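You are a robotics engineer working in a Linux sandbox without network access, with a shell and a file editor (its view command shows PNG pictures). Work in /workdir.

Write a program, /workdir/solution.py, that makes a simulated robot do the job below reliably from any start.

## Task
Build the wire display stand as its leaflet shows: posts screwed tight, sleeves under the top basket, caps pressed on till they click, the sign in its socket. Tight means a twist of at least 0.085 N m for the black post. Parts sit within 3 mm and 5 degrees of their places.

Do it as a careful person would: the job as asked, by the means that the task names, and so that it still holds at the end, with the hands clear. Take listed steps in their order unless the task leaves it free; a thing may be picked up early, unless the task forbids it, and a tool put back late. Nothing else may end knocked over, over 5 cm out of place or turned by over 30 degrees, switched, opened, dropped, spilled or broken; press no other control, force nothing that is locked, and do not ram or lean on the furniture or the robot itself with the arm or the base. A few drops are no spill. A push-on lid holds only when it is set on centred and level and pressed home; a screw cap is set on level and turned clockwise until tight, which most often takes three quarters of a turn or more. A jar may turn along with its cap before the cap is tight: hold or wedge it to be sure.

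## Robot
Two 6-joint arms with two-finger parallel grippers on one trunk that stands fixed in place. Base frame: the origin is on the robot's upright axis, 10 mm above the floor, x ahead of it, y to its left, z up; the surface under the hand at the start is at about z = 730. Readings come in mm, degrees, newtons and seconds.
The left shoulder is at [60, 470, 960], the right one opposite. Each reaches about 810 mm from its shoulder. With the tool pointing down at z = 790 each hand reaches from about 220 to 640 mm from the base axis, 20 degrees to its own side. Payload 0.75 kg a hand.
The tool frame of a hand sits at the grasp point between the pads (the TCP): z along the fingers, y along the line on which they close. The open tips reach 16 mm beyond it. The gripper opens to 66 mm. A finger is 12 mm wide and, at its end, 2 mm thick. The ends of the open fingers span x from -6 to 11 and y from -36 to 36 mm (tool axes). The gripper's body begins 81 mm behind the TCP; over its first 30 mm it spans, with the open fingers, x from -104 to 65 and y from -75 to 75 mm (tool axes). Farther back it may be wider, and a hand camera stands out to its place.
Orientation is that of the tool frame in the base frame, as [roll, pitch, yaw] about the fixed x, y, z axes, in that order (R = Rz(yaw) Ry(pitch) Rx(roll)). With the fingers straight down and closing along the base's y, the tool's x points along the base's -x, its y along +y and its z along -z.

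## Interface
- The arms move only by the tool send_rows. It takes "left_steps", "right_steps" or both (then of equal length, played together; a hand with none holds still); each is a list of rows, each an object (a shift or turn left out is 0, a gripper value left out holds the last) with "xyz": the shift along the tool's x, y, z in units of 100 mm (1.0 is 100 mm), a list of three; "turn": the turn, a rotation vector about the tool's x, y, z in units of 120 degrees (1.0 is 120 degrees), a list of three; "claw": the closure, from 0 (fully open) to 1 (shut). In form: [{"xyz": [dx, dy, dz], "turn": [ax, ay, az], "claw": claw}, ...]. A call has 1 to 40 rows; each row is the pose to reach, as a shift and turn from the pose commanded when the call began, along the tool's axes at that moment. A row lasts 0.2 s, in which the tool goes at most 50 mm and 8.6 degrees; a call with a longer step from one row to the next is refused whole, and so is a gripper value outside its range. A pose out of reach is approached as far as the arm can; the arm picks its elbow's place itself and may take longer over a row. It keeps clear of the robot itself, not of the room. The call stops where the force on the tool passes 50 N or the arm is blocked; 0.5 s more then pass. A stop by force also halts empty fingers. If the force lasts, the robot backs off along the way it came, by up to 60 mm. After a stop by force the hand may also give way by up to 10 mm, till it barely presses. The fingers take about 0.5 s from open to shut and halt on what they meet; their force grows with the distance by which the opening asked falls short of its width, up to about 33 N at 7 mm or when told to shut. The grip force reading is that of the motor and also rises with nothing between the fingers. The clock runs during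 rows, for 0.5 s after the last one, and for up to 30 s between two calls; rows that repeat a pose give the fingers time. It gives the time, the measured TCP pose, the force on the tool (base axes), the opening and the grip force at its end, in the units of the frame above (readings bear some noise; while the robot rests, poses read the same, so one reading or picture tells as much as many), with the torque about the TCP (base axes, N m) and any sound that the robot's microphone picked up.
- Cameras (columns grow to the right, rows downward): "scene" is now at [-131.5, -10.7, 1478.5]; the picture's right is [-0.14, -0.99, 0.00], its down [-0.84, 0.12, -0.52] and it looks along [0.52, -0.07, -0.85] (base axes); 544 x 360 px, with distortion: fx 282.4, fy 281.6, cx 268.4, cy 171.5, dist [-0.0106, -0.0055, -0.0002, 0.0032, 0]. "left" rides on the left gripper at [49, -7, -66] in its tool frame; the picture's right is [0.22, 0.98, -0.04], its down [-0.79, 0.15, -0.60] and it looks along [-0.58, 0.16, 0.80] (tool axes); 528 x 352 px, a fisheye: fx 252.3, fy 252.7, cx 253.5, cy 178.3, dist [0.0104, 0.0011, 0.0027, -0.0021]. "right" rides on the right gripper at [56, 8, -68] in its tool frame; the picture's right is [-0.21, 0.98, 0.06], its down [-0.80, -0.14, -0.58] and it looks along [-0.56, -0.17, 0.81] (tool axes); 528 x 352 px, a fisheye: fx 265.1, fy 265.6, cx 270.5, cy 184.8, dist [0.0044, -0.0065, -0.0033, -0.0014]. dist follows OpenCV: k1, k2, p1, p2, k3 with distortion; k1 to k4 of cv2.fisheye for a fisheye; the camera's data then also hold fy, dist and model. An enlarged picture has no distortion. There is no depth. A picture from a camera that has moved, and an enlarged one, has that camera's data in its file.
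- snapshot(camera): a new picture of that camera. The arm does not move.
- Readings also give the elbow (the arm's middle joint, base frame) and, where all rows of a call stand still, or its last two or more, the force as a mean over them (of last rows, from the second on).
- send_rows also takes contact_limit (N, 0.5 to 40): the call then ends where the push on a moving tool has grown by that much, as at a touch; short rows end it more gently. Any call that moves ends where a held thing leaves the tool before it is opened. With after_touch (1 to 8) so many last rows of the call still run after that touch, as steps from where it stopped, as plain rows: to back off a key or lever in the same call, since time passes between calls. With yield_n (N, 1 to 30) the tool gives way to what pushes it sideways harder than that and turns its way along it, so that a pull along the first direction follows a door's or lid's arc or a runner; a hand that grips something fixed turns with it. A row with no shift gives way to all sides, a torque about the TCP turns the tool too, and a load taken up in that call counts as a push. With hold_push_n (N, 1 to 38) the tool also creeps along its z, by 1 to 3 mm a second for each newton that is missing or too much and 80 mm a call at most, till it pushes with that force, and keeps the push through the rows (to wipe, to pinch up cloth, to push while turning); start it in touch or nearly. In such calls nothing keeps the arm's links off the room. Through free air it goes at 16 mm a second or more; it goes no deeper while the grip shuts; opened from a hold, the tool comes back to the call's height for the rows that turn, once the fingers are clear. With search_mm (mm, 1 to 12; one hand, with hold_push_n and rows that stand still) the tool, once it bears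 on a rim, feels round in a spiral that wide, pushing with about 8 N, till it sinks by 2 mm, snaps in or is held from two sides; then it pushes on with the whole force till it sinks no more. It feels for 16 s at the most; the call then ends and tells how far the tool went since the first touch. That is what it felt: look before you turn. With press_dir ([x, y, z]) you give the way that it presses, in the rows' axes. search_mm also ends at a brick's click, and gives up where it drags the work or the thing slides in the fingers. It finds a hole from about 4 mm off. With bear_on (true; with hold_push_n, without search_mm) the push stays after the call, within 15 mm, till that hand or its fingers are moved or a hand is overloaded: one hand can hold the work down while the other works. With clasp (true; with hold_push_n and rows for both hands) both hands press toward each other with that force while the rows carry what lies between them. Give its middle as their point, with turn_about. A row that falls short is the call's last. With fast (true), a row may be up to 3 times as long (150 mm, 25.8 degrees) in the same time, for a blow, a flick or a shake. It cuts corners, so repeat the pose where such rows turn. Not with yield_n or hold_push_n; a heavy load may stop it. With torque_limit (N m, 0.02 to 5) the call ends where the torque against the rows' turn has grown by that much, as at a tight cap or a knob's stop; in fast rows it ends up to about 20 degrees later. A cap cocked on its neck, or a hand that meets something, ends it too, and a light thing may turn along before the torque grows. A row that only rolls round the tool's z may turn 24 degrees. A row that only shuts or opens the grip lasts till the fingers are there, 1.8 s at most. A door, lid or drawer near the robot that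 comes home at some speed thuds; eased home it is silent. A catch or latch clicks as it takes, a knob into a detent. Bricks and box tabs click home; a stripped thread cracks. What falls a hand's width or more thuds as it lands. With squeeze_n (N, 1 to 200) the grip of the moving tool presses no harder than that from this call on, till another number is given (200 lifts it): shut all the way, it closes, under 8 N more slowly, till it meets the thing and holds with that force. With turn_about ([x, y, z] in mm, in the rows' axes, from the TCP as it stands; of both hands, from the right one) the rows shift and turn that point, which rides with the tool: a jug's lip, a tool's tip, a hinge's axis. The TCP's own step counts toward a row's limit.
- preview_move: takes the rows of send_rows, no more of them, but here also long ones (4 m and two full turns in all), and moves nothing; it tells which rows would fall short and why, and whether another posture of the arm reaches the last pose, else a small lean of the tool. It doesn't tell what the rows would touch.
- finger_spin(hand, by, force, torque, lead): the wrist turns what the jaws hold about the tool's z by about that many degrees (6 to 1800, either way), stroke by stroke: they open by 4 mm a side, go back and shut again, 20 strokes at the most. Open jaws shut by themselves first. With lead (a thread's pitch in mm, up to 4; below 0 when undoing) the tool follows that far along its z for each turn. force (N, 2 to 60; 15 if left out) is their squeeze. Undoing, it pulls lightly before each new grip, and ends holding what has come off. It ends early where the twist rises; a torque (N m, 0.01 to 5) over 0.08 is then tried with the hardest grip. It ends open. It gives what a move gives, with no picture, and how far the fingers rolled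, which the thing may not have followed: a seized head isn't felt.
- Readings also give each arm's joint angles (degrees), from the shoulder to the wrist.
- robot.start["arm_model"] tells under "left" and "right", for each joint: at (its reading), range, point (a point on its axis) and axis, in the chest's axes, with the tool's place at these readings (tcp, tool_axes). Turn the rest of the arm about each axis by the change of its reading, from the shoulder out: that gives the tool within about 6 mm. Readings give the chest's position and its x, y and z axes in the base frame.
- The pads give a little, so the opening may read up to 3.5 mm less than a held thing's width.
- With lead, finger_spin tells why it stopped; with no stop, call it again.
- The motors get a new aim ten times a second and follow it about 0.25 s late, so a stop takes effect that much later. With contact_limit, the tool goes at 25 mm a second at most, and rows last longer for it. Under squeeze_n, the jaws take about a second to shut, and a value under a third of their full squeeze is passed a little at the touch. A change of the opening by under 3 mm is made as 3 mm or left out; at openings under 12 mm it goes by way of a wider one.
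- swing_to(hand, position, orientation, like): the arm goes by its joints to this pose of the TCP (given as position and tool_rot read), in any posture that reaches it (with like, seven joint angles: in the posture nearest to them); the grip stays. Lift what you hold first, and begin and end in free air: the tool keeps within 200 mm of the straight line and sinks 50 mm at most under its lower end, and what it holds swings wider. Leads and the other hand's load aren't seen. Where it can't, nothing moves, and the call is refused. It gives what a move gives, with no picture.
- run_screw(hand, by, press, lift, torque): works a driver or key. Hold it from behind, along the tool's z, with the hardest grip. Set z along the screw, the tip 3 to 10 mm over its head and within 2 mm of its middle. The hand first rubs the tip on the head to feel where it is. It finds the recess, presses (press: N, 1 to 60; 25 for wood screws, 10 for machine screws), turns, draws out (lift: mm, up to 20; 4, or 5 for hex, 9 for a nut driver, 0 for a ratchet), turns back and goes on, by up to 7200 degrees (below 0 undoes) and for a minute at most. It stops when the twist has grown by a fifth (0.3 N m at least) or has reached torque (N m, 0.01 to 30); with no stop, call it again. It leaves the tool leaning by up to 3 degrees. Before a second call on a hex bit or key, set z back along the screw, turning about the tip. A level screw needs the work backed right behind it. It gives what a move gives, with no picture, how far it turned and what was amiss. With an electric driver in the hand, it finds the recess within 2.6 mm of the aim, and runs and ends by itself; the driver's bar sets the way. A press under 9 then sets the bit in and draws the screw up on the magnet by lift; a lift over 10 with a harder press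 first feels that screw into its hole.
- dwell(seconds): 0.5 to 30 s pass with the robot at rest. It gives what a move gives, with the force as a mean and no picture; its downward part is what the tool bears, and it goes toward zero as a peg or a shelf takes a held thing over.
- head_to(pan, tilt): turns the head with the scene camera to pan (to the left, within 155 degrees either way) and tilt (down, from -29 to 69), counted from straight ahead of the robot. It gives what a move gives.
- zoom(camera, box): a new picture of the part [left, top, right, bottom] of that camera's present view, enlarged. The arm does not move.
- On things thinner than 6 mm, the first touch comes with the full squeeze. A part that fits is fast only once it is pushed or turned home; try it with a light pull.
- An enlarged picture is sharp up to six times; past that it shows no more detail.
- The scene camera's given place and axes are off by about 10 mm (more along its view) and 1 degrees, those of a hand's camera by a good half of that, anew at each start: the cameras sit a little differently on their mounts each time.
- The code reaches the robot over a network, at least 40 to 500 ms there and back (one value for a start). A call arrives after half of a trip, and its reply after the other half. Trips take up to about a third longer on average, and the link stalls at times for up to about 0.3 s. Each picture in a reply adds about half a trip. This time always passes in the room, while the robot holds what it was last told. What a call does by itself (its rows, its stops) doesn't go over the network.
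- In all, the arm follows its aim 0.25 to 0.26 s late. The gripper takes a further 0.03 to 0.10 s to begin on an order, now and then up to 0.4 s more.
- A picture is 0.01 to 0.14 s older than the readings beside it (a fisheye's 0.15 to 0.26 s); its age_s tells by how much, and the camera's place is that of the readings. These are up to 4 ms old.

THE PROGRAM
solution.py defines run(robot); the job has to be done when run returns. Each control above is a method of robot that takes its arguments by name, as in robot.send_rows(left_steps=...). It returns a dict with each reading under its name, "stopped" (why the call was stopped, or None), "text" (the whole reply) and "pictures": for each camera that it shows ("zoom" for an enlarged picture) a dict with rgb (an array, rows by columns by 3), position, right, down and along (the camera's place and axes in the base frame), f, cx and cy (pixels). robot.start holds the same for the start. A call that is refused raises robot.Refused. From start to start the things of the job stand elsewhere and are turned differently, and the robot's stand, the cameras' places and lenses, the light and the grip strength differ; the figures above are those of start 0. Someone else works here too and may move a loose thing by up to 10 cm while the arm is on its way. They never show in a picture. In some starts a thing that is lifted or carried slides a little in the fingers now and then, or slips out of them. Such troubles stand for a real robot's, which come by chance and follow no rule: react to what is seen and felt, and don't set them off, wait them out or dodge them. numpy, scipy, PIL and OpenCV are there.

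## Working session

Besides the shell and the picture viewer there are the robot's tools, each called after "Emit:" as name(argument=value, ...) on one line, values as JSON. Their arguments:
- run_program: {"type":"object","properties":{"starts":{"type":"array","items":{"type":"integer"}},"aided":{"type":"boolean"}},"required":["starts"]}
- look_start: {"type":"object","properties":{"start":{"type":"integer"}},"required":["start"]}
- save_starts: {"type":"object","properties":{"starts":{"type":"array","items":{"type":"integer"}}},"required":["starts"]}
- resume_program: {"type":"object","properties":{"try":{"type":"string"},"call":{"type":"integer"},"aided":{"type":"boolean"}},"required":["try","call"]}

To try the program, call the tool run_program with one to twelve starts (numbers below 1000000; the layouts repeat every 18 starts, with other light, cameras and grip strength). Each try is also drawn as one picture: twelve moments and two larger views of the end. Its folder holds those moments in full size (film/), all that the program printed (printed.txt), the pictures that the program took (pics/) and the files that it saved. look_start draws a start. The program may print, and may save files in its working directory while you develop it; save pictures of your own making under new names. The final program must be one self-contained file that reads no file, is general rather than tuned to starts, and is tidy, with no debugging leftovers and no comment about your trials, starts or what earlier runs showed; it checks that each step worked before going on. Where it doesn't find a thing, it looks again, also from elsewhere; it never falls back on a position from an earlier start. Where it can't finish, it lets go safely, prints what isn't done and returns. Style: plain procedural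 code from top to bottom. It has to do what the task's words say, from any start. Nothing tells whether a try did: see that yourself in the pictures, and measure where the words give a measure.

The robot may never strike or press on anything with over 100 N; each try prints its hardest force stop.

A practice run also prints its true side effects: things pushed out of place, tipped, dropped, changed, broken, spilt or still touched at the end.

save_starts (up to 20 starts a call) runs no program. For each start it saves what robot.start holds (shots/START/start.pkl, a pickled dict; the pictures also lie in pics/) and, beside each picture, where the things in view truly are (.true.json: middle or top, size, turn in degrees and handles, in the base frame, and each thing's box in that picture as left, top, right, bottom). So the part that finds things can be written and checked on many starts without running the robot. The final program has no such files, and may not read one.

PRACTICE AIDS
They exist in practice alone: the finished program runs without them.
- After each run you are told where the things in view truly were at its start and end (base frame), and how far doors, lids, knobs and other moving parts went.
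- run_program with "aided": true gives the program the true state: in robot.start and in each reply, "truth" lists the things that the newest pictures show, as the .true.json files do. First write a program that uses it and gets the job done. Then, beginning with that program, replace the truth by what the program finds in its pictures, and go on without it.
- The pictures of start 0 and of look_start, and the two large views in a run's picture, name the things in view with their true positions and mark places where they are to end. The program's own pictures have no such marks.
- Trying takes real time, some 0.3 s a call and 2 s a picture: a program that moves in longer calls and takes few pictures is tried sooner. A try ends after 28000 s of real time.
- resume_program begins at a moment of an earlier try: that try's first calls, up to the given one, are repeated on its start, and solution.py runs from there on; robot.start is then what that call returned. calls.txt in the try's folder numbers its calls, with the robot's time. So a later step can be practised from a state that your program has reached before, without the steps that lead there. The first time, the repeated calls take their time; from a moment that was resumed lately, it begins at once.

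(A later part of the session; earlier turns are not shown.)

```bash
cd /workdir; cat src/kin.py src/motion.py
```

```text
"""Builds the wire display stand with two arms and their hand cameras.

Lengths are in mm and angles in degrees. A pose is a 4 x 4 matrix; most functions also take stacks of them.
"""
import cv2
import numpy as np
from scipy import ndimage
from scipy.linalg import block_diag
from scipy.optimize import linear_sum_assignment
from scipy.sparse.csgraph import dijkstra
from scipy.spatial.transform import Rotation


class Trouble(Exception):
    """A step that could not be done."""


# ---------------------------------------------------------------- poses

UP = np.array([0.0, 0.0, 1.0])
ORIGIN = np.zeros(3)


def rot_about(axis, deg):
    i, j = (axis + 1) % 3, (axis + 2) % 3
    out = np.zeros(np.shape(deg) + (3, 3))
    out[..., axis, axis] = 1.0
    out[..., i, i] = out[..., j, j] = np.cos(np.radians(deg))
    out[..., j, i] = np.sin(np.radians(deg))
    out[..., i, j] = -out[..., j, i]
    return out


def rot_x(deg):
    return rot_about(0, deg)


def rot_y(deg):
    return rot_about(1, deg)


def rot_z(deg):
    return rot_about(2, deg)


def rot_of(vector):
    return Rotation.from_rotvec(vector, degrees=True).as_matrix()


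def vector_of(rot):
    return Rotation.from_matrix(rot).as_rotvec(degrees=True)


def pose(rot, position=ORIGIN):
    out = np.zeros(np.broadcast_shapes(np.shape(rot)[:-2], np.shape(position)[:-1]) + (4, 4))
    out[..., :3, :3] = rot
    out[..., :3, 3] = position
    out[..., 3, 3] = 1.0
    return out


def shift(position):
    return pose(np.eye(3), position)


def inverse(frame):
    back = np.swapaxes(frame[..., :3, :3], -1, -2)
    return pose(back, -(back @ frame[..., :3, 3:])[..., 0])


def apply(frame, points):
    points = np.asarray(points, float)
    turned = points @ np.swapaxes(frame[..., :3, :3], -1, -2)
    return turned + (frame[..., :3, 3] if points.ndim == 1 or frame.ndim == 2 else frame[..., None, :3, 3])


def length(v):
    return np.linalg.norm(v, axis=-1)


def unit(v):
    return np.asarray(v, float) / np.maximum(length(v), 1e-12)[..., None]


def wrap(deg, period=360.0):
    return (deg + period / 2) % period - period / 2


def angle_of(y, x):
    return np.degrees(np.arctan2(y, x))


def yaw_of(frame):
    return angle_of(frame[..., 1, 0], frame[..., 0, 0])


def tilt_of(frame):
    return angle_of(length(frame[..., :2, 2]), frame[..., 2, 2])


def grid(*axes):
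    return np.stack(np.meshgrid(*axes, indexing="ij"), -1).reshape(-1, len(axes)).astype(float)


def pose_gap(goal, frame, point=ORIGIN):
    """The shift of a point that rides on a frame, and the turn, that lead from the frame to the goal."""
    return np.append(apply(goal, point) - apply(frame, point), vector_of(goal[:3, :3] @ frame[:3, :3].T))


# ---------------------------------------------------------------- the arms' build

HANDS = ("left", "right")
OTHER = {"left": "right", "right": "left"}
SIDE = {"left": -1.0, "right": 1.0}
SHOULDER = {"left": np.array([60.0, 470.0, 960.0]), "right": np.array([60.0, -470.0, 960.0])}
UPPER_ARM = np.array([59.55, 0.0, 300.0])
FOREARM = 300.0
HAND_LENGTH = 199.7
JOINT_LOW = np.array([-168.0, -98.0, 22.0, -165.0, -96.0, -165.0])
JOINT_HIGH = np.array([168.0, 69.0, 170.0, 165.0, 118.0, 165.0])
TOOL_IN_LINK = rot_y(90.0)
FULL_OPENING = 66.0


def chain(hand, q):
    """Tool pose, a point on each joint's axis, and the axes, for joint angles q."""
    s = SIDE[hand]
    waist = rot_z(s * q[..., 0])
    elbow = SHOULDER[hand] + waist @ rot_y(q[..., 1]) @ UPPER_ARM
    fore = waist @ rot_y(q[..., 1] + q[..., 2] - 90.0)
    wrist = elbow + FOREARM * fore[..., 0]
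    rolled = fore @ rot_x(s * q[..., 3])
    link = rolled @ rot_y(q[..., 4]) @ rot_x(s * q[..., 5])
    shoulder = np.broadcast_to(SHOULDER[hand], elbow.shape)
    points = np.stack([shoulder, shoulder, elbow, wrist, wrist, wrist], -2)
    axes = np.stack([s * waist[..., 2], waist[..., 1], waist[..., 1],
                     s * fore[..., 0], rolled[..., 1], s * link[..., 0]], -2)
    return pose(link @ TOOL_IN_LINK, wrist + HAND_LENGTH * link[..., 0]), points, axes


def forward(hand, q):
    return chain(hand, q)[0]


def jacobian(hand, q, point=ORIGIN):
    """Tool pose, and the shift of a point on the tool and its turn for one degree of each joint."""
    tool, points, axes = chain(hand, q)
    return tool, np.vstack([np.radians(np.cross(axes, apply(tool, point) - points)).T, axes.T])


def joints_for(hand, tool):
    """Joint angles for a tool pose, with the forearm rolled least; NaN where it is out of reach."""
    s = SIDE[hand]
    wrist = tool[..., :3, 3] - HAND_LENGTH * tool[..., :3, 2] - SHOULDER[hand]
    upper, span, crook = length(UPPER_ARM), length(wrist), angle_of(UPPER_ARM[0], UPPER_ARM[2])
    raised = np.arccos(np.clip((upper ** 2 + span ** 2 - FOREARM ** 2) / (2 * upper * span), -1, 1))
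    bent = np.arccos(np.clip((span ** 2 - upper ** 2 - FOREARM ** 2) / (2 * upper * FOREARM), -1, 1))
    yaw = angle_of(wrist[..., 1], wrist[..., 0])
    q1 = angle_of(length(wrist[..., :2]), wrist[..., 2]) - np.degrees(raised) - crook
    q2 = np.degrees(bent) + crook
    link = rot_y(90.0 - q1 - q2) @ rot_z(-yaw) @ tool[..., :3, :3] @ TOOL_IN_LINK.T
    q3 = wrap(angle_of(link[..., 1, 0], -link[..., 2, 0]), 180.0)
    link = rot_x(-q3) @ link
    q4 = angle_of(-link[..., 2, 0], link[..., 0, 0])
    q5 = angle_of(-link[..., 1, 2], link[..., 1, 1])
    q = np.stack([s * yaw, q1, q2, s * q3, q4, s * q5], -1)
    return np.where(np.all((q >= JOINT_LOW) & (q <= JOINT_HIGH), -1, keepdims=True), q, np.nan)


def solve_near(hand, goal, q, point=ORIGIN):
    """Joint angles close to q that bring a point of the tool to its place at the goal pose."""
    weight = np.array([1, 1, 1, 3, 3, 3.0])
    start = q
    for _ in range(12):
        tool, slopes = jacobian(hand, q, point)
        step = np.linalg.lstsq(np.vstack([slopes * weight[:, None], 0.15 * np.eye(6)]),
                               np.append(pose_gap(goal, tool, point) * weight, 0.15 * (start - q)), rcond=None)[0]
        q = np.clip(q + step / max(1.0, np.abs(step).max() / 15), JOINT_LOW - 2, JOINT_HIGH + 2)
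        if np.abs(step).max() < 0.005:
            break
    return q


def tool_rot(heading, tilt, roll=0.0):
    """Tool axes: fingers tilted from straight down toward the heading, then rolled about themselves."""
    return rot_z(heading) @ rot_y(180.0 - tilt) @ rot_z(roll)


def bearing(hand, point):
    return angle_of(point[..., 1] - SHOULDER[hand][1], point[..., 0] - SHOULDER[hand][0])


# ---------------------------------------------------------------- reading and moving the arms

WEIGHT = {"base": 0.0, "basket": 0.38, "post": 0.03, "sleeve": 0.0, "cap": 0.0, "sign": 0.0}
SHOULDER_STRENGTH = 11.3        # N m of gravity against which a shoulder still rises


def gravity_torques(hand, q, kg=0.0, centre=ORIGIN):
    """What each joint bears of the arm's weight and of a load, whose centre is given in the tool's frame."""
    tool, points, axes = chain(hand, q)
    shoulder, elbow, wrist = (points[..., k, :] for k in (1, 2, 3))
    masses = ((0.8, 0.35 * shoulder + 0.65 * elbow, 2), (0.75, (elbow + wrist) / 2, 3),
              (0.8, apply(tool, [-15.0, 0.0, -115.0]), 6), (kg, (tool @ shift(centre))[..., :3, 3], 6))
    return sum(-9.81e-3 * kg * np.cross(axes, place[..., None, :] - points)[..., 2] * (np.arange(6) < joints)
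               for kg, place, joints in masses)


def burden(job, hand, q):
    load = job[hand]["load"]
    if load:
        return gravity_torques(hand, q, WEIGHT[load["kind"]], load["held"][:3, 3])
    return gravity_torques(hand, q, -job[hand].get("push", 0.0) / 9.81)


def note_readings(job, reply):
    """Keep both arms' readings; the pose reading sharpens the coarser joint readings."""
    for hand in HANDS:
        arm = job[hand]
        read = pose(Rotation.from_euler("xyz", reply[hand + "_tool_rot"], degrees=True).as_matrix(),
                    reply[hand + "_position"])
        q = np.delete(np.array(reply[hand + "_joint angles"], float), 2)
        tool, slopes = jacobian(hand, q)
        weight = np.array([1, 1, 1, 2, 2, 2.0])
        q += np.linalg.lstsq(np.vstack([slopes * weight[:, None], 2 * np.eye(6)]),
                             np.append(pose_gap(read, tool) * weight, np.zeros(6)), rcond=None)[0]
        arm["way"] = np.clip(arm["way"] + (q - arm.get("q", q)) / 0.25, -1, 1)
        arm.update(q=q, read=read, width=reply[hand + "_width"], gravity=burden(job, hand, q),
                   force=np.array(reply[hand + "_wrist_force"]), torque=np.array(reply[hand + "_ft_torque"]))
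    job.update(still=False, heard=job.get("heard", "") + str(reply.get("heard") or ""))
    return reply


def rest(job):
    """Let the arms come to rest, so that readings and pictures agree."""
    if not job["still"]:
        note_readings(job, job["robot"].dwell(seconds=0.5))
        job["still"] = True


def joint_errors(errors, gravity, way):
    """By how much the joints truly differ from their readings: offset, give under load, and play."""
    return errors[:6] + errors[6:12] * gravity + errors[12:18] * way


def true_joints(job, hand):
    arm = job[hand]
    return arm["q"] + joint_errors(arm["errors"], arm["gravity"], arm["way"])


def true_tool(job, hand):
    return forward(hand, true_joints(job, hand))


def command_for(job, hand, q, way):
    """The command that leaves the soft joints truly at q when they arrive going this way (0: staying)."""
    arm, gravity = job[hand], burden(job, hand, q)
    sag = np.array([0, 0.155, 0.125, 0.75, 0.42, 0]) * gravity + arm["sag"]
    friction = np.array([0.11, 0.34 + 0.068 * abs(gravity[1]), 0.3 + 0.055 * abs(gravity[2]), 0.12, 0.22, 0.22]) + arm["friction"]
    return q - joint_errors(arm["errors"], gravity, np.where(way, way, arm["way"])) - sag + way * friction


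def swing_to_command(job, hand, command):
    goal = forward(hand, command)
    reply = note_readings(job, job["robot"].swing_to(
        hand=hand, position=goal[:3, 3].tolist(), like=np.insert(command, 2, 0.0).tolist(),
        orientation=Rotation.from_matrix(goal[:3, :3]).as_euler("xyz", degrees=True).tolist()))
    job[hand]["aim"] = command_for(job, hand, true_joints(job, hand), np.zeros(6)) if reply["stopped"] else command
    return reply


def play(job, hand, commands, opening=None, **options):
    """Send joint commands as rows. Tells whether all of them were played."""
    arm = job[hand]
    filled, last = [], arm["aim"]
    for q in commands:
        gap = pose_gap(forward(hand, q), forward(hand, last))
        turn_limit = 23.0 if np.array_equal(q[:5], arm["aim"][:5]) and np.array_equal(q[:5], last[:5]) else 7.5
        count = int(max(1, np.ceil(length(gap[:3]) / 42), np.ceil(length(gap[3:]) / turn_limit),
                        np.ceil(np.abs(q - last).max() / 23)))
        filled += list(np.linspace(last, q, count + 1)[1:])
        last = q
    for first in range(0, len(filled), 40):
        batch = np.array(filled[first:first + 40])
        rows = [{"xyz": (step[:3, 3] / 100).tolist(), "turn": (vector_of(step[:3, :3]) / 120).tolist()}
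                for step in inverse(forward(hand, arm["aim"])) @ forward(hand, batch)]
        if opening is not None:
            rows[0]["claw"] = float(np.clip(1 - opening / FULL_OPENING, 0, 1))
        reply = note_readings(job, job["robot"].send_rows(**{hand + "_steps": rows}, **options))
        arm["aim"] = batch[-1]
        if reply["stopped"]:
            note(job, "stop", reply["stopped"])  #dev
            arm["aim"] = command_for(job, hand, true_joints(job, hand), np.zeros(6))
            return False
    return True


def follow(job, hand, path, learn=True, **options):
    """Lead the true joints along a path, allowing for sag and friction, and learn from where they end."""
    arm = job[hand]
    last, commands = true_joints(job, hand), []
    for q in path:
        way = np.sign(q - last) * (np.abs(q - last) > 0.02)
        commands.append(command_for(job, hand, q, way))
        last = q
    done = play(job, hand, commands, **options)
    if done and learn and abs(arm["force"][2]) < 12:
        miss = np.clip(true_joints(job, hand) - last, -0.8, 0.8) * [1, 1, 1, abs(last[4]) > 25, 1, 0]
        arm["sag"] = np.clip(arm["sag"] + 0.35 * miss, -1.5, 1.5)
        arm["friction"] = np.clip(arm["friction"] - 0.15 * miss * way, -0.1, 0.3)
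    return done


def straight_joints(hand, q, goal, step, point=ORIGIN):
    """Joint angles along the straight way from q to the goal pose."""
    first = forward(hand, q)
    gap = pose_gap(goal, first)
    path = [q]
    for share in np.linspace(0, 1, int(max(length(gap[:3]) / step, length(gap[3:]) / 4.0)) + 2)[1:]:
        between = pose(rot_of(gap[3:] * share) @ first[:3, :3], first[:3, 3] + gap[:3] * share)
        path.append(solve_near(hand, between, path[-1], point))
    return path[1:]


def glide(job, hand, goal, step=10.0, point=ORIGIN, **options):
    """Move the true tool along a straight line, step mm a row."""
    return follow(job, hand, straight_joints(hand, true_joints(job, hand), goal, step, point), **options)


def nudge(job, hand, wanted, point=ORIGIN, lever=0.0, learn=True, rows=1):
    """Shift and turn the tool a little, by as few joints as will do it, since each joint that moves adds its error.

    The shift is that of the given point of the tool; a degree of turn counts as lever millimetres.
    """
    q = true_joints(job, hand)
    weight = np.append([1.0, 1.0, 0.3], lever * np.array([0.3, 0.3, 1.0]))
    slopes = jacobian(hand, q, point)[1] * weight[:, None]
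    choices = []
    for used in grid(*[(0, 1)] * 6):
        step = np.linalg.lstsq(np.vstack([slopes * used, 0.4 * np.eye(6)]), np.append(wanted * weight, np.zeros(6)), rcond=None)[0]
        cost = length(slopes @ step - wanted * weight) ** 2 + used @ [0.12, 0.1, 0.2, 0.6, 0.2, 0.1] + 0.4 * step @ step
        choices.append((cost, step))
    return follow(job, hand, np.linspace(q, q + min(choices, key=lambda choice: choice[0])[1], rows + 1)[1:], learn)


def settle(job, hand, goal, point=ORIGIN, within=0.8, height=1.5, tries=5, lever=0.0):
    """Creep till a point of the tool stands where the goal pose puts it. Returns what is still missing."""
    for attempt in range(tries + 1):
        gap = pose_gap(goal, true_tool(job, hand), point)
        there = np.hypot(length(gap[:2]), lever * gap[5]) < within and abs(gap[2]) + lever * length(gap[3:5]) / 2 < height
        aligned = length(gap[3:]) < 1.2 or attempt > 1
        if attempt == tries or job[hand]["force"][2] > 15 or (there and aligned):
            return gap[:3]
        if aligned and length(gap[:3]) < 6:
            nudge(job, hand, gap, point, lever)
        else:
            glide(job, hand, goal, 6.0, point)


def swing(job, hand, q, halvings=3):
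    """Go by the joints to the true angles q."""
    start = true_joints(job, hand)
    job[hand]["sag"] *= 0.5
    try:
        reply = swing_to_command(job, hand, command_for(job, hand, q, np.sign(np.round(q - start))))
    except job["robot"].Refused as refusal:
        if not halvings:
            raise Trouble("the %s arm cannot swing: %s" % (hand, refusal))
        swing(job, hand, (start + q) / 2, halvings - 1)
        swing(job, hand, q, halvings - 1)
        return
    if reply["stopped"]:
        raise Trouble("the %s arm was stopped on its way: %s" % (hand, reply["stopped"]))


def travel(job, hand, goal):
    """Bring an arm to true joint angles by a clear way; slowly, if it carries the basket."""
    load = job[hand]["load"]
    for q in route(job, hand, goal):
        if load and load["kind"] == "basket":
            start = true_joints(job, hand)
            if not follow(job, hand, np.linspace(start, q, 3 + int(np.abs((q - start) / [2, 2, 2, 5, 4, 6]).max()))[1:]):
                raise Trouble("the %s arm was stopped on its way" % hand)
        swing(job, hand, q)
    rest(job)


def set_grip(job, hand, opening, squeeze=200):
    play(job, hand, [job[hand]["aim"]], opening, squeeze_n=squeeze)
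    return job[hand]["width"]
```

```bash
cd /workdir; cat src/shapes.py src/space.py src/world.py
```

```text
# ---------------------------------------------------------------- the kit's shapes, at full size

WANTED = {"sign": 1, "post": 4, "sleeve": 4, "cap": 4}
ROUND = ("post", "sleeve", "cap")
CORNERS = np.array([[110.0, 60.0, 0.0], [-110.0, 60.0, 0.0], [-110.0, -60.0, 0.0], [110.0, -60.0, 0.0]])
SHELF_HEIGHT = 17.7
WIRE_PITCH = 18.5
STUD_FOOT = 58.0
STUD_TOP = 67.0
POST_LENGTH = 150.0
RING_TOP = 98.0
FLANGE = 3.1
SLEEVE_TOP = 26.0
TONGUE = 10.0
PLATE_FOOT = 26.0
BAND_FOOT = 57.6
SIGN_TOP = 76.0
SOCKET = np.array([0.0, 67.6, 23.6])


def rod(start, end, radius, end_radius=None):
    return [*start, *end, radius, radius if end_radius is None else end_radius]


def lathe(profile, places=(ORIGIN,)):
    """Upright rods from (bottom, top, bottom radius, top radius) rows."""
    return [rod((x, y, z0), (x, y, z1), r0, r1) for x, y, _ in places for z0, z1, r0, r1 in profile]


def wire_shelf(z):
    rods = [rod((x, -60, z + 4.3), (x, 60, z + 4.3), 1.2) for x in WIRE_PITCH * np.arange(-4, 5)]
    heights = (z + 1.95, z + 21.7)
    xs, ys = np.linspace(-96.6, 96.6, 9), np.linspace(-46.6, 46.6, 5)
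    for s in (1, -1):
        for h in heights:
            rods += [rod((-97, 60 * s, h), (97, 60 * s, h), 1.8), rod((110 * s, -47, h), (110 * s, 47, h), 1.8)]
        rods.append(rod((-110, 30 * s, z + 1.8), (110, 30 * s, z + 1.8), 1.8))
        rods += [rod((xs[k], 60 * s, heights[k % 2]), (xs[k + 1], 60 * s, heights[1 - k % 2]), 1.3) for k in range(8)]
        rods += [rod((110 * s, ys[k], heights[k % 2]), (110 * s, ys[k + 1], heights[1 - k % 2]), 1.3) for k in range(4)]
    return rods


SHAPES = {
    "base": lathe([(0, 4.4, 11, 11), (4.4, 16.8, 7.6, 7.6), (16.8, 41.6, 13.4, 13.4), (41.6, STUD_FOOT, 7.8, 7.8)], CORNERS)
    + wire_shelf(SHELF_HEIGHT),
    "basket": lathe([(0, 24.1, 14, 14)], CORNERS) + wire_shelf(0.0),
    "post": lathe([(0, RING_TOP - 1.4, 7.94, 7.94), (RING_TOP - 1.4, RING_TOP, 10.18, 10.18),
                   (RING_TOP, POST_LENGTH - 0.9, 7.94, 7.94), (POST_LENGTH - 0.9, POST_LENGTH, 7.94, 6.94)]),
    "sleeve": lathe([(0, FLANGE, 13.9, 13.9), (FLANGE, SLEEVE_TOP, 11, 10.14)]),
    "cap": lathe([(0, 12.9, 10.8, 10.8), (12.9, 16, 10.8, 8)]),
}


def circle(radius, z):
    return rot_z(np.arange(0, 361, 15.0)) @ [radius, 0, z]


def box_edges(low, high):
    """The twelve edges of a box, each with the ways that the faces on both sides of it look."""
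    middle, half = np.add(low, high) / 2, np.subtract(high, low) / 2
    return [(middle + half * (one * first + other * second + np.outer((-1, 1), along)), one * first, other * second)
            for along, first, second in (np.roll(np.eye(3), k, axis=0) for k in range(3)) for one, other in grid((-1, 1), (-1, 1))]


PLATE = box_edges((-50, -1.9, PLATE_FOOT), (50, 1.9, SIGN_TOP))
BAND = [(grid((-49.6, 49.6), (2 * side,), (BAND_FOOT, SIGN_TOP - 0.4))[[0, 1, 3, 2, 0]], [0, side, 0], ORIGIN) for side in (1, -1)]

# Lines of points that show where just one of the two faces beside them looks toward the camera.
LINES = {"post": [(circle(6.94, POST_LENGTH), UP, ORIGIN)], "sleeve": [(circle(8.42, SLEEVE_TOP), UP, ORIGIN)],
         "cap": [(circle(8, 16), UP, ORIGIN)], "plate": PLATE + BAND, "ridge": [(grid((-50, 50), (-2.7, 2.7), (SIGN_TOP,)), UP, ORIGIN)],
         "sign": PLATE + BAND + box_edges((-TONGUE, -1.9, 0), (TONGUE, 1.9, PLATE_FOOT))}
# Points that are red, and the way that their face looks.
PAINT = {"cap": [(circle(5, 16), UP)],
         "sign": [(grid(np.linspace(-47, 47, 20), (2 * side,), (59.3, 73.7)), [0, side, 0]) for side in (1, -1)]}


def rods_of(job, kind):
    return np.array(SHAPES.get(kind, [])).reshape(-1, 8) * job["scale"]


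def shape_of(job, kind):
    return rods_of(job, kind), [(line * job["scale"], np.array(faces)) for line, *faces in LINES.get(kind, [])]


def things_of(job, *kinds):
    return [thing for thing in job["things"] if thing["kind"] in kinds]


def new_thing(job, kind, frame):
    job["things"].append({"kind": kind, "pose": frame, "state": "loose", "doubt": doubt_of(0.3, 1.0)})
    return job["things"][-1]


def points_along(rods, spacing):
    """Points on the rods' axes, with the radius there and the length that each stands for."""
    points = []
    for one in rods:
        span = length(one[3:6] - one[:3])
        count = int(np.ceil(span / spacing))
        points += [[*(one[:3] + t * (one[3:6] - one[:3])), one[6], span / count] for t in (np.arange(count) + 0.5) / count]
    return np.array(points)


def outer_points(job, thing):
    """The corners of a box round a thing."""
    balls = thing_balls(job, thing["kind"])
    return apply(thing["pose"], grid(*zip((balls[:, :3] - balls[:, 3:]).min(0), (balls[:, :3] + balls[:, 3:]).max(0))))


# ---------------------------------------------------------------- keeping clear of things

# Balls (x, y, z, radius) that cover one finger, from its pad outward, and the rest of the hand.
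FINGER_BALLS = np.array([[0, 1, 13, 3], [5, 1, 13, 3], [-1, 2.5, 6, 4], [6, 2.5, 6, 4], [-3, 4, -2, 5], [8, 4, -2, 5],
                         [-5, 6, -12, 6.5], [9, 6, -12, 6.5], [-8, 10, -25, 9], [10, 10, -25, 9],
                         [-11, 16, -42, 13], [12, 16, -42, 13], [-13, 20, -62, 18], [13, 20, -62, 18]])
HAND_BALLS = np.vstack([grid((-6, 6), (-61, -44, -27, 27, 44, 61), (-89,), (16,)), grid((-15, 15), (-12, 12), (-96,), (22,)),
                        [[-88, -8, -115, 32], [-88, 8, -115, 32], [-50, 0, -135, 25], [42, 0, -110, 16],
                         [0, 0, -125, 40], [0, 0, -160, 38], [0, 0, -200, 38]]])


def prism(centre, yaw, half, rounding, bottom, top):
    """An upright obstacle whose ground plan is a rectangle, widened all round by the rounding."""
    return [centre[0], centre[1], np.cos(np.radians(yaw)), np.sin(np.radians(yaw)), *half, rounding, bottom, top]


def ball_gaps(balls, prisms):
    """Distance of each ball from the nearest prism."""
    x, y, z, radius = np.moveaxis(balls, -1, 0).astype(np.float32)
    gap = np.full(x.shape, 1000.0, np.float32)
    for cx, cy, c, s, half_x, half_y, rounding, bottom, top in np.float32(prisms):
        along = np.maximum(np.abs(c * (x - cx) + s * (y - cy)) - half_x, 0)
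        across = np.maximum(np.abs(c * (y - cy) - s * (x - cx)) - half_y, 0)
        beside = np.maximum(np.sqrt(along ** 2 + across ** 2) - rounding, 0)
        beyond = np.maximum(np.maximum(bottom - z, z - top), 0)
        gap = np.minimum(gap, np.sqrt(beside ** 2 + beyond ** 2))
    return gap - radius


def placed_balls(frame, balls):
    centres = apply(frame, balls[:, :3])
    return np.concatenate([centres, np.broadcast_to(balls[:, 3:], centres.shape[:-1] + (1,))], -1)


def hand_balls(job, hand, opening=None):
    """Balls that cover a hand, in the tool's frame: as it is now with its load, or empty at a given opening."""
    arm = job[hand]
    finger = FINGER_BALLS + [0, (arm["width"] if opening is None else opening) / 2, 0, 0]
    camera = np.append(apply(arm["mount"], [0, 0, -9.0]), 15.0)
    balls = [finger, finger * [1, -1, 1, 1], HAND_BALLS, [camera, (camera + [42, 0, -110, 11]) / 2]]
    if opening is None and arm["load"]:
        balls.append(placed_balls(arm["load"]["held"], thing_balls(job, arm["load"]["kind"])))
    return np.vstack(balls)


def arm_balls(hand, q, balls):
    tool, points, _ = chain(hand, q)
    share = np.linspace(0.15, 1.0, 7)[:, None]
    fore = points[..., 3:4, :] * (1 - share) + points[..., 2:3, :] * share
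    return np.concatenate([placed_balls(tool, balls), np.insert(fore, 3, 38.0, axis=-1)], -2)


def clearance(job, hand, q, balls, prisms):
    """Least distance of an arm at joint angles q from the prisms."""
    return ball_gaps(arm_balls(hand, q, balls), prisms).min(-1)


def gap_to_other_arm(job, hand, q, balls):
    mine = arm_balls(hand, q, balls).astype(np.float32)
    gap = np.full(mine.shape[:-1], 1000.0)
    for ball in arm_balls(OTHER[hand], true_joints(job, OTHER[hand]), hand_balls(job, OTHER[hand])):
        gap = np.minimum(gap, length(mine[..., :3] - ball[:3]) - ball[3])
    return (gap - mine[..., 3]).min(-1) - 10.0


def free_room(job, hand, q, balls, prisms):
    return np.minimum(clearance(job, hand, q, balls, prisms), gap_to_other_arm(job, hand, q, balls))


def route(job, hand, goal):
    """Joint angles to pass, one after the other, on a clear way to the goal."""
    start, balls, prisms = true_joints(job, hand), hand_balls(job, hand), obstacles(job)
    travel = np.array([9.0, 9.0, 7.0, 3.0, 4.5, 2.5])
    ends = np.array([start, goal])
    at_ends = free_room(job, hand, ends, balls, prisms)
    chance = np.random.default_rng(0)

    def is_clear(first, last, margin):
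        qs = np.linspace(first, last, 3 + int(length((last - first) * travel) / 12))
        heights = forward(hand, qs)[:, 2, 3]
        needed = np.min(at_ends - 1.0 + length((qs[:, None] - ends) * travel) / 12, axis=1)
        too_heavy = last[1] < first[1] - 1 and burden(job, hand, qs[-len(qs) // 2:])[:, 1].max() > SHOULDER_STRENGTH
        return (heights.min() > min(heights[0], heights[-1]) - 30 and not too_heavy
                and np.all(free_room(job, hand, qs, balls, prisms) >= np.minimum(needed, margin)))

    for count, margin in ((0, 20.0), (150, 20.0), (500, 12.0), (1200, 6.0)):
        spread = np.array([12, 12, 15, 25, 25, 30]) * chance.uniform(0.2, 2.0, (count, 1))
        nodes = start + (goal - start) * np.clip(chance.uniform(-0.3, 1.3, (count, 1)), 0, 1)
        nodes += spread * (chance.normal(size=(count, 6)) - [0, 1, 0.3, 0, 0, 0])
        nodes = np.clip(nodes, JOINT_LOW, JOINT_HIGH)
        nodes = np.vstack([ends, nodes[(free_room(job, hand, nodes, balls, prisms) > margin + 8)
                                       & (np.abs(nodes[:, 4]) > 10)]])
        cost = length((nodes[:, None] - nodes) * travel) + 120.0
        passed = set()
        for _ in range(count + 1):
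            before = dijkstra(cost, indices=1, return_predecessors=True)[1]
            if before[0] < 0:
                break
            path = [0]
            while path[-1] != 1:
                a, b = path[-1], before[path[-1]]
                if (a, b) not in passed and not is_clear(nodes[a], nodes[b], margin):
                    cost[a, b] = cost[b, a] = 0.0
                    break
                passed.add((a, b))
                path.append(b)
            else:
                return nodes[path[1:]]
    raise Trouble("the %s arm finds no clear way" % hand)


def thing_balls(job, kind):
    """Balls that cover a thing, in its own frame."""
    if kind in ("base", "basket"):
        balls = grid(np.linspace(-110, 110, 9), np.linspace(-60, 60, 5), (12,), (14,))
        if kind == "base":
            balls = np.vstack([balls + [0, 0, SHELF_HEIGHT, 0], grid((-110, 110), (-60, 60), (11, 57), (11,))])
    elif kind == "sign":
        balls = np.vstack([grid(np.linspace(-42, 42, 6), (0,), (38, 53, 68), (8,)), grid((-5, 5), (0,), (6, 18), (6,))])
    else:
        balls = {"post": grid((0,), (0,), np.linspace(9, 141, 11), (9.5,)), "cap": np.array([[0, 0, 8, 12.0]]),
                 "sleeve": np.array([[0, 0, 9, 15.0], [0, 0, 17, 12.0]])}[kind]
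    return balls * job["scale"]


def box_in(frame, centre, half, rounding, bottom, top):
    """A prism given in an upright frame."""
    return prism(apply(frame, [*centre[:2], 0]), yaw_of(frame), half, rounding, frame[2, 3] + bottom, frame[2, 3] + top)


# Front and left side from the table's corner, bottom and top: the side table's slab and frame, and what stands on it.
SIDE_TABLE = ((-50, -10, 130, 162), (-20, -40, -700, 162), (180, -40, 0, 210), (180, -80, 0, 700), (70, -260, 0, 300),
              (40, 130, 490, 700))


def room_prisms(job):
    """The table, the robot's bench, the leaflet, and the higher table with its lamp beyond the table's right edge."""
    corner = shift(UP * job["table"]) @ job["corner"]
    return [prism((600, 0), 0, (2000, 2000), 0, 0, job["table"]),
            prism((-100, 0), 0, (310, 2000), 0, 0, 840),
            prism((1290, 0), 0, (500, 2000), 0, 0, job["table"] + 300),
            *(box_in(corner, (front + 500, left - 500), (500, 500), 0, bottom, top) for front, left, bottom, top in SIDE_TABLE)]


def thing_prisms(job, kind, frame):
    if tilt_of(frame) > 20:
        return [prism(ball, 0, (0, 0), ball[3], ball[2] - ball[3], ball[2] + ball[3])
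                for ball in placed_balls(frame, thing_balls(job, kind))]
    boxes = {"base": [(0, 0, 112, 62, 0, SHELF_HEIGHT, SHELF_HEIGHT + 24)] + [(x, y, 0, 0, 13, 0, STUD_TOP) for x, y, _ in CORNERS],
             "basket": [(0, 0, 112, 62, 0, 0, 24), (0, 66, 14, 6, 0, 0, 26)] + [(x, y, 0, 0, 14, 0, 24) for x, y, _ in CORNERS],
             "sign": [(0, 0, 50, 2, 0, PLATE_FOOT, SIGN_TOP), (0, 0, TONGUE, 2, 0, 0, PLATE_FOOT)],
             "post": [(0, 0, 0, 0, 10, 0, POST_LENGTH)], "sleeve": [(0, 0, 0, 0, 13, 0, 26)], "cap": [(0, 0, 0, 0, 11, 0, 16)]}
    return [box_in(frame, box[:2], box[2:4], *box[4:]) for box in np.array(boxes[kind]) * job["scale"]]


def obstacles(job, ignore=()):
    """All that stands in the arms' way. Till the table has been surveyed, the arms keep high above it."""
    if not job["surveyed"]:
        return room_prisms(job) + [prism((740, 0), 0, (500, 2000), 0, 0, job["table"] + 165)]
    standing = [thing for thing in job["things"] if thing["state"] not in ("held", "lost")
                and not any(thing is other for other in ignore)]
    return room_prisms(job) + job["clutter"] + [one for thing in standing for one in thing_prisms(job, thing["kind"], thing["pose"])]
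```

```bash
cd /workdir; cat src/plan.py
```

```text
# ---------------------------------------------------------------- planning how to take and set down things

OPENING = {"post": 34.0, "sleeve": 38.0, "cap": 35.0, "sign": 22.0, "base": 16.0, "basket": 18.0}
LIFT = {"post": 42.0, "sleeve": 26.0, "cap": 22.0, "sign": 30.0, "base": 30.0, "basket": 36.0}
GRASP_HEIGHT = {"post": POST_LENGTH - 13, "sleeve": 17.5, "cap": 9.0, "sign": SIGN_TOP - 13, "base": SHELF_HEIGHT + 21.7,
                "basket": 21.7}
PAD_DEPTH = {"post": 6.0, "sleeve": 8.5, "cap": 10.5, "sign": 5.0, "base": 7.5, "basket": -1.0}
ENTRY = {"post": STUD_TOP - STUD_FOOT, "sleeve": POST_LENGTH - RING_TOP, "basket": POST_LENGTH - RING_TOP - FLANGE,
         "cap": 10.0, "sign": 17.8}
LOOK_GAP = 18.0
RELAY_COST = 5.0
PASSING_COST = 3.0


def seat(job, kind, corner=0, base=None):
    """Where a part sits in the finished stand."""
    shelf = UP * (STUD_FOOT + RING_TOP + FLANGE)
    place = {"post": CORNERS[corner] + UP * STUD_FOOT, "sleeve": CORNERS[corner] + UP * (STUD_FOOT + RING_TOP),
             "cap": CORNERS[corner] + UP * (STUD_FOOT + POST_LENGTH - ENTRY["cap"]),
             "basket": shelf, "sign": shelf + SOCKET - UP * ENTRY["sign"]}
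    if kind == "sign" and job["basket"]["state"] == "fitted":
        base = job["basket"]["pose"] @ shift(-shelf * job["scale"])
    return (job["work"] if base is None else base) @ shift(place[kind] * job["scale"])


def later_obstacles(job, kind, ignore=(), corner=None):
    """What will stand in the way when a part of this kind goes on, but for the post at the given corner."""
    frames = [("base", job["work"])] + [("post", seat(job, "post", k)) for k in range(4) if k != corner and kind != "post"]
    if kind == "basket":
        frames += [("sleeve", seat(job, "sleeve", k)) for k in range(4)]
    else:
        frames.append(("basket", seat(job, "basket") if kind in ("cap", "sign") else job["work"] @ job["parking"]))
    gone = things_of(job, "base", "basket") + [thing for thing in job["things"] if kind != "post"
                                               and (thing["kind"] == "post" or thing["state"] == "fitted")]
    return obstacles(job, gone + list(ignore)) + [one for kind, frame in frames for one in thing_prisms(job, kind, frame)]


def pads_of(kind):
    return np.array([2.5, 0.0, PAD_DEPTH[kind]])


def holds_of(job, kind):
    """The poses that a thing may have in the tool's frame, and how awkward each is."""
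    if kind in ROUND:
        ways = grid((0,), (0,), (0,), np.arange(-60, 61, 4), (0,))
    elif kind == "sign":
        ways = grid((0, -19, 19, -38, 38), (0,), (0,), np.arange(-56, 57, 4), (0,))
    elif kind == "base":
        ways = grid((-110, 110), (0,), (90, 270), np.arange(-48, 49, 8), np.arange(-30, 31, 10))
    else:
        ways = np.vstack([grid(xs, (y,), headings, np.arange(-52, 53, 4), (0,))
                          for xs, y, headings in (((-110, 110), 0, (90, 270)), ((0,), -60, (0, 180)))])
    x, y, heading, tilt, lean = ways.T
    tools = pose(rot_z(heading) @ rot_x(lean) @ tool_rot(0, tilt), np.stack([x, y, 0 * x + GRASP_HEIGHT[kind]], -1) * job["scale"])
    return shift(pads_of(kind)) @ inverse(tools), (kind == "sign") * (x / 25) ** 2 + (lean / 22) ** 2


def twins_of(kind, step=5):
    """The turns that leave a thing as it was."""
    return pose(rot_z(np.arange(0, 360, step if kind in ROUND else 180 if kind == "sign" else 360)))


def posture_cost(q):
    """How badly a posture suits fine work: a low shoulder, a stretched elbow, a straight wrist, a rolled forearm or hand."""
    return (np.maximum(q[..., 1] - 60, 0) ** 2 / 60 + np.maximum(45 - q[..., 2], 0) ** 2 / 300
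            + np.maximum(30 - np.abs(q[..., 4]), 0) ** 2 / 150 + (q[..., 3] / 55) ** 2 + (q[..., 5] / 170) ** 2)


def stance_costs(job, hand, kind, frames, holds, lift, prisms, least_gap=2.5):
    """Cost of taking or leaving a thing at these poses in these holds; infinite where the arm cannot get there and up again."""
    tools = frames @ inverse(holds)
    costs = np.full(tools.shape[:-2], np.inf)
    tilt = 180 - tilt_of(tools)
    good = (tilt < 62) & (length(apply(tools, -HAND_LENGTH * UP) - SHOULDER[hand]) < length(UPPER_ARM) + FOREARM)
    q = joints_for(hand, np.stack([tools[good], shift(lift * UP) @ tools[good]], 1))
    reached = (np.ptp(q, axis=1).max(-1, initial=0) < 50) & (q[:, 0, 1] - job[hand]["errors"][1] < JOINT_HIGH[1] + 1)
    good[good], q = reached, q[reached]
    balls = arm_balls(hand, q, hand_balls(job, hand, OPENING[kind]))
    gap = ball_gaps(balls, [one for one in prisms if one[-1] > job["table"] + BOARD_TOP + 1]).min((1, 2), initial=100)
    over_table = (balls[:, 0, :, 2] - balls[:, 0, :, 3] + np.where(balls[:, 0, :, 3] < 8, 100, -2)) - job["table"]
    gap = np.minimum(gap, over_table.min(-1, initial=100)) - least_gap
    spare = SHOULDER_STRENGTH - gravity_torques(hand, q[:, 0], WEIGHT[kind], np.broadcast_to(holds, tools.shape)[good][:, :3, 3])[:, 1]
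    strain = 3 * np.maximum(1 - spare, 0) ** 2
    sight = np.insert(np.linspace(job[hand]["mount"][:3, 3], pads_of(kind), 10)[1:7], 3, 7.0, axis=1)
    strain += 1.5 * (ball_gaps(placed_balls(tools[good], sight), prisms).min(-1, initial=100) < 0)
    costs[good] = np.where(gap > 0, posture_cost(q).max(-1, initial=0) + strain + 60 / (np.abs(gap) + 4) ** 2, np.inf)
    return costs + (tilt / 45) ** 2 + (tilt / 48) ** 4


def lift_of(job, kind, frames):
    """How far a thing has to go straight up from these poses to be free."""
    height = np.min(frames[..., 2, 3]) - job["table"]
    if kind == "basket" and height > 25 and np.min(length(frames[..., :2, 3] - job["work"][:2, 3])) < 60:
        return (STUD_FOOT + POST_LENGTH) * job["scale"] + LOOK_GAP - height
    return ENTRY[kind] + LOOK_GAP if height > 45 else LIFT[kind]


def hold_costs(job, hand, kind, frames, prisms, step=5):
    """For each twin of a thing at these poses and each hold on it, the cost of taking or leaving it there."""
    holds, awkward = holds_of(job, kind)
    if kind in ROUND and np.min(frames[..., 2, 3]) > job["table"] + 45:
        awkward = np.maximum(holds[:, 0, 2] + 0.25, 0) ** 2 * 6
    twins = frames[..., None, None, :, :] @ twins_of(kind, step)[:, None]
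    return stance_costs(job, hand, kind, twins, holds, lift_of(job, kind, frames), prisms) + awkward


def least_costs(job, kind, frames, prisms, step=5):
    """For each hand and each hold, the least cost of taking or leaving a thing at these poses."""
    return np.array([hold_costs(job, hand, kind, frames, prisms, step).min(-2) for hand in HANDS])


def seat_costs(job, kind, corner=None):
    return least_costs(job, kind, seat(job, kind, corner or 0), later_obstacles(job, kind, (), corner))


def passing_costs(job, kind, giver, onward, prisms):
    """For each hold of the giver, the cost of handing a thing over in the air, both tools' poses, and the taker's hold."""
    holds, taker = holds_of(job, kind)[0], OTHER[giver]
    x, y, z, yaw = grid((270, 340, 410), (-80, 0, 80), (130, 240), np.arange(0, 360, 15)).T
    frames = pose(rot_z(yaw), np.stack([x, y, z + job["table"]], -1))
    frames = frames[ball_gaps(placed_balls(frames, thing_balls(job, kind)), prisms).min(-1) > 25]
    giving = stance_costs(job, giver, kind, frames[:, None], holds, LIFT[kind], prisms, 15.0)
    givers = placed_balls(inverse(holds), hand_balls(job, giver, OPENING[kind]))[:, :, None]
    best = [(np.inf, None)] * len(holds)
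    for hold in np.argsort(onward)[:min(40, np.isfinite(onward).sum())]:
        for tool in twins_of(kind) @ inverse(holds[hold]):
            takers = np.vstack(placed_balls(shift(np.outer((-1, 0, 1), LIFT[kind] * UP)) @ tool, hand_balls(job, taker, OPENING[kind])))
            gap = (length(givers[..., :3] - takers[:, :3]) - givers[..., 3] - takers[:, 3]).min((1, 2))
            costs = giving + stance_costs(job, taker, kind, frames, inverse(tool), LIFT[kind], prisms, 15.0)[:, None]
            total = np.where(gap > 8, costs.min(0) / 2 + onward[hold] + PASSING_COST + 200 / gap ** 2, np.inf)
            best = [old if old[0] <= cost else (cost, (frame @ inverse(given), frame @ tool, hold))
                    for old, cost, frame, given in zip(best, total, frames[costs.argmin(0)], holds)]
    return best


def plan_fetch(job, thing, onward, now, later=None, hands=HANDS):
    """The cheapest way to get a thing in hand, given the onward cost of each hand and hold.

    With later obstacles given, it may go by way of the other hand.
    """
    plans = []
    for passing in (False, True):
        for hand in hands:
            costs = hold_costs(job, hand, thing["kind"], thing["pose"], now)
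            last = HANDS.index(OTHER[hand] if passing else hand)
            if not passing:
                ways = [(cost, (None, None, hold)) for hold, cost in enumerate(onward[last])]
            elif later and costs.min() + PASSING_COST + onward[last].min() < min(plan["cost"] for plan in plans):
                ways = passing_costs(job, thing["kind"], hand, onward[last], later)
            else:
                continue
            costs = costs + [way[0] for way in ways]
            twin, hold = np.unravel_index(costs.argmin(), costs.shape)
            giver, taker, last_hold = ways[hold][1] or (None, None, 0)
            tool = thing["pose"] @ twins_of(thing["kind"])[twin] @ inverse(holds_of(job, thing["kind"])[0][hold])
            plans.append({"cost": costs.min(), "hand": hand, "tool": tool, "giver": giver, "taker": taker, "hold": (last, last_hold)})
    return min(plans, key=lambda plan: plan["cost"])


def table_spots(job, kind, places, prisms):
    """Poses (from x, y, yaw) in which a thing stands firm on the table or the board, and the room round each."""
    frames = pose(rot_z(places[:, 2]), np.insert(places[:, :2], 2, job["table"], axis=1))
    corners = CORNERS * job["scale"]
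    feet = apply(frames, corners * (kind not in ROUND))
    centre, half = job["board"]
    outside = (np.abs(apply(inverse(centre), feet)[..., :2]) - half).max(-1)
    heights = np.where(outside > 17, 0.0, np.where(outside < -14, BOARD_TOP, np.nan))
    firm = (heights @ [1, -1, 1, -1] == 0) & (apply(inverse(job["corner"]), feet)[..., :2].min((1, 2)) > 12)
    slope = np.degrees(heights[firm] @ corners[:, :2] / np.sum(corners[:, :2] ** 2, axis=0))
    frames = frames[firm] @ pose(rot_y(-slope[:, 0]) @ rot_x(slope[:, 1]), heights[firm].mean(1)[:, None] * UP)
    room = ball_gaps(placed_balls(frames, thing_balls(job, kind)), [one for one in prisms if one[-1] > job["table"] + BOARD_TOP + 1])
    return frames, np.minimum(room.min(-1), apply(inverse(job["corner"]), feet[firm])[..., :2].min((1, 2)) - 8)


def plan_relay(job, thing, onward, reserved=()):
    """The cheapest way to bring a small part to a spot on the table from where it can go on."""
    kind = thing["kind"]
    now, later = obstacles(job, [thing]), later_obstacles(job, kind, [thing])
    first = least_costs(job, kind, thing["pose"], now)
    spots, room = table_spots(job, kind, grid(np.arange(290, 700, 14), np.arange(-400, 460, 14), (0,)), now + later + list(reserved))
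    spots, costs = spots[room > 8], 250 / room[room > 8] ** 2
    crowded = np.maximum(40 - ball_gaps(np.insert(spots[:, :3, 3] + 130 * UP, 3, 60, axis=1), now + later), 0) / 30
    far = np.array([np.maximum(length(spots[:, :2, 3] - SHOULDER[hand][:2]) - 580, 0) ** 2 / 9000 for hand in HANDS])
    rough = costs + crowded + sum((far + np.minimum(leg.min(1), 50)[:, None]).min(0) for leg in (first, onward))
    order = np.argsort(rough - 0.5 * np.random.default_rng(0).gumbel(size=len(rough)))
    best = {"cost": np.inf}
    for some in np.array_split(order[:120], 4):
        if len(some) and best["cost"] > RELAY_COST + first.min():
            leaving = least_costs(job, kind, spots[some], later, 20) + onward[:, None]
            total = least_costs(job, kind, spots[some], now, 20) + (costs[some] + leaving.min((0, 2)))[:, None]
            plan = plan_fetch(job, thing, total.min(1), now)
            best = min(best, dict(plan, spot=spots[some[total.argmin(1)[plan["hold"]]]]), key=lambda plan: plan["cost"])
    return best


def plan_parking(job):
    """The cheapest way to lay the basket across the base, such that it can later be lifted out and set on the posts."""
    basket = job["basket"]
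    turn, y = grid((-90, 90), (0, -10, -20)).T
    parkings = pose(rot_z(turn), np.outer(y, [0, 1, 0]) + UP * (SHELF_HEIGHT + 23.5) * job["scale"])
    now, spots = obstacles(job, [basket]), job["base"]["pose"] @ parkings
    leaving = least_costs(job, "basket", job["work"] @ parkings, later_obstacles(job, "basket")) + seat_costs(job, "basket")[:, None]
    total = least_costs(job, "basket", spots, now) + leaving.min((0, 2))[:, None]
    plan = plan_fetch(job, basket, total.min(1), now)
    return dict(plan, spot=spots[total.argmin(1)[plan["hold"]]])


def plan_slide(job, prisms):
    """The way along the table by which the base, with the basket on it, is best slid to its work place, and the hold for it."""
    start = job["base"]["pose"]
    gap, share = pose_gap(job["work"], start), np.linspace(0, 1, 21)
    aside, turn = grid(np.arange(-60, 61, 10), np.arange(-20, 21, 5)).T[..., None] * 4 * share * (1 - share)
    paths = pose(rot_z(yaw_of(start) + gap[5] * share + turn),
                 start[:3, 3] + np.outer(share, gap[:3]) + aside[..., None] * unit(np.cross(UP, gap[:3])))
    balls = np.vstack([thing_balls(job, "base"), placed_balls(job["parking"], thing_balls(job, "basket"))])
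    room = ball_gaps(placed_balls(paths, balls), prisms[1:]).min(-1)
    room = (room + np.maximum(16 - room[0, 0] - 80 * share, 0)).min(1)
    costs = np.where(room > 3, 60 / room ** 2, np.inf) + (aside[:, 10] / 60) ** 2 + (turn[:, 10] / 20) ** 2
    some, plans = np.argsort(costs)[:16], []
    for hand in HANDS:
        ends = sum(hold_costs(job, hand, "base", end, prisms + thing_prisms(job, "basket", end @ job["parking"]))[0]
                   for end in (start, job["work"]))
        holds = holds_of(job, "base")[0][np.argsort(ends)[:30]]
        between = stance_costs(job, hand, "base", paths[some, 4:-1:4, None], holds, 0.0, prisms).max(1)
        total = (np.sort(ends)[:30] + between) / 2 + costs[some, None]
        path, hold = np.unravel_index(total.argmin(), total.shape)
        plans.append({"cost": total.min(), "hand": hand, "tool": start @ inverse(holds[hold]), "path": paths[some[path]]})
    return min(plans, key=lambda plan: plan["cost"])


def upright_over(hand, frames):
    """The tool's pose with the fingers pointing down the z axis of these frames, at their origin."""
    return frames @ pose(tool_rot(bearing(hand, frames[..., :3, 3]) - yaw_of(frames), 0.0))


def upright_costs(job, base):
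    """For each hand and each corner, the cost of standing upright over the post."""
    tops = np.stack([seat(job, "cap", corner, base) @ shift(28 * UP) for corner in range(4)])
    return np.nan_to_num([posture_cost(joints_for(hand, upright_over(hand, tops))) for hand in HANDS], nan=np.inf)


def choose_work_place(job):
    """Settle on the pose for the base at which all the parts are best put on."""
    sign = things_of(job, "sign")[0]
    fixed = obstacles(job, things_of(job, "base", "basket", "sleeve", "cap"))
    frames, room = table_spots(job, "base", grid(np.arange(330, 520, 6), np.arange(-280, 260, 6), np.arange(-115, -64, 5)), fixed)
    frames, room = frames[room > 6], room[room > 6]
    costs = upright_costs(job, frames).min(0).sum(0) + ((yaw_of(frames) + 90) / 25) ** 2 + 60 / room ** 2 + 2 * tilt_of(frames)
    from_left = length(apply(frames, CORNERS * job["scale"])[..., :2] - SHOULDER["left"][:2])
    costs += np.sum(np.maximum(from_left - 640, 0) ** 2, axis=1) / 5000 + (frames[:, 1, 3] / 110) ** 2
    for part in things_of(job, "sleeve", "cap"):
        costs += 0.4 * np.all(np.abs(apply(inverse(frames), part["pose"][:3, 3])[:, :2]) < [135, 85], axis=1)
    choices = [(np.inf, None, None)]
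    while costs.min(initial=np.inf) + 3 < min(choice[0] for choice in choices) and len(choices) < 30:
        job["work"], cost = frames[costs.argmin()], costs.min()
        costs[length(apply(frames, CORNERS) - apply(job["work"], CORNERS)).max(-1) < 16] = np.inf
        onward = seat_costs(job, "sign")
        cost += min(plan_fetch(job, sign, onward, later_obstacles(job, "sign", job["things"]))["cost"], onward.min() + 10 * PASSING_COST)
        if cost + 3 < min(choice[0] for choice in choices):
            parking = plan_parking(job)
            job["parking"] = inverse(job["base"]["pose"]) @ parking["spot"]
            choices.append((cost + parking["cost"] / 4 + plan_slide(job, fixed)["cost"], job["work"], job["parking"]))
    cost, job["work"], job["parking"] = min(choices, key=lambda choice: choice[0])
    if cost == np.inf:
        raise Trouble("there is no place for the base where the hands reach all its corners")


def pairings(job, kind, corners):
    """Share out the loose parts of a kind among the corners: part, corner, and the cost of carrying it straight there."""
    parts = [part for part in things_of(job, kind) if part["state"] == "loose"]
    if len(parts) < len(corners):
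        raise Trouble("a %s is missing" % kind)
    first = np.array([least_costs(job, kind, part["pose"], later_obstacles(job, kind, [part])) for part in parts])
    costs = (first[:, None] + [seat_costs(job, kind, corner) for corner in corners]).min((2, 3))
    return [(parts[i], corners[j], costs[i, j]) for i, j in zip(*linear_sum_assignment(np.minimum(costs, 2 * RELAY_COST)))]
```

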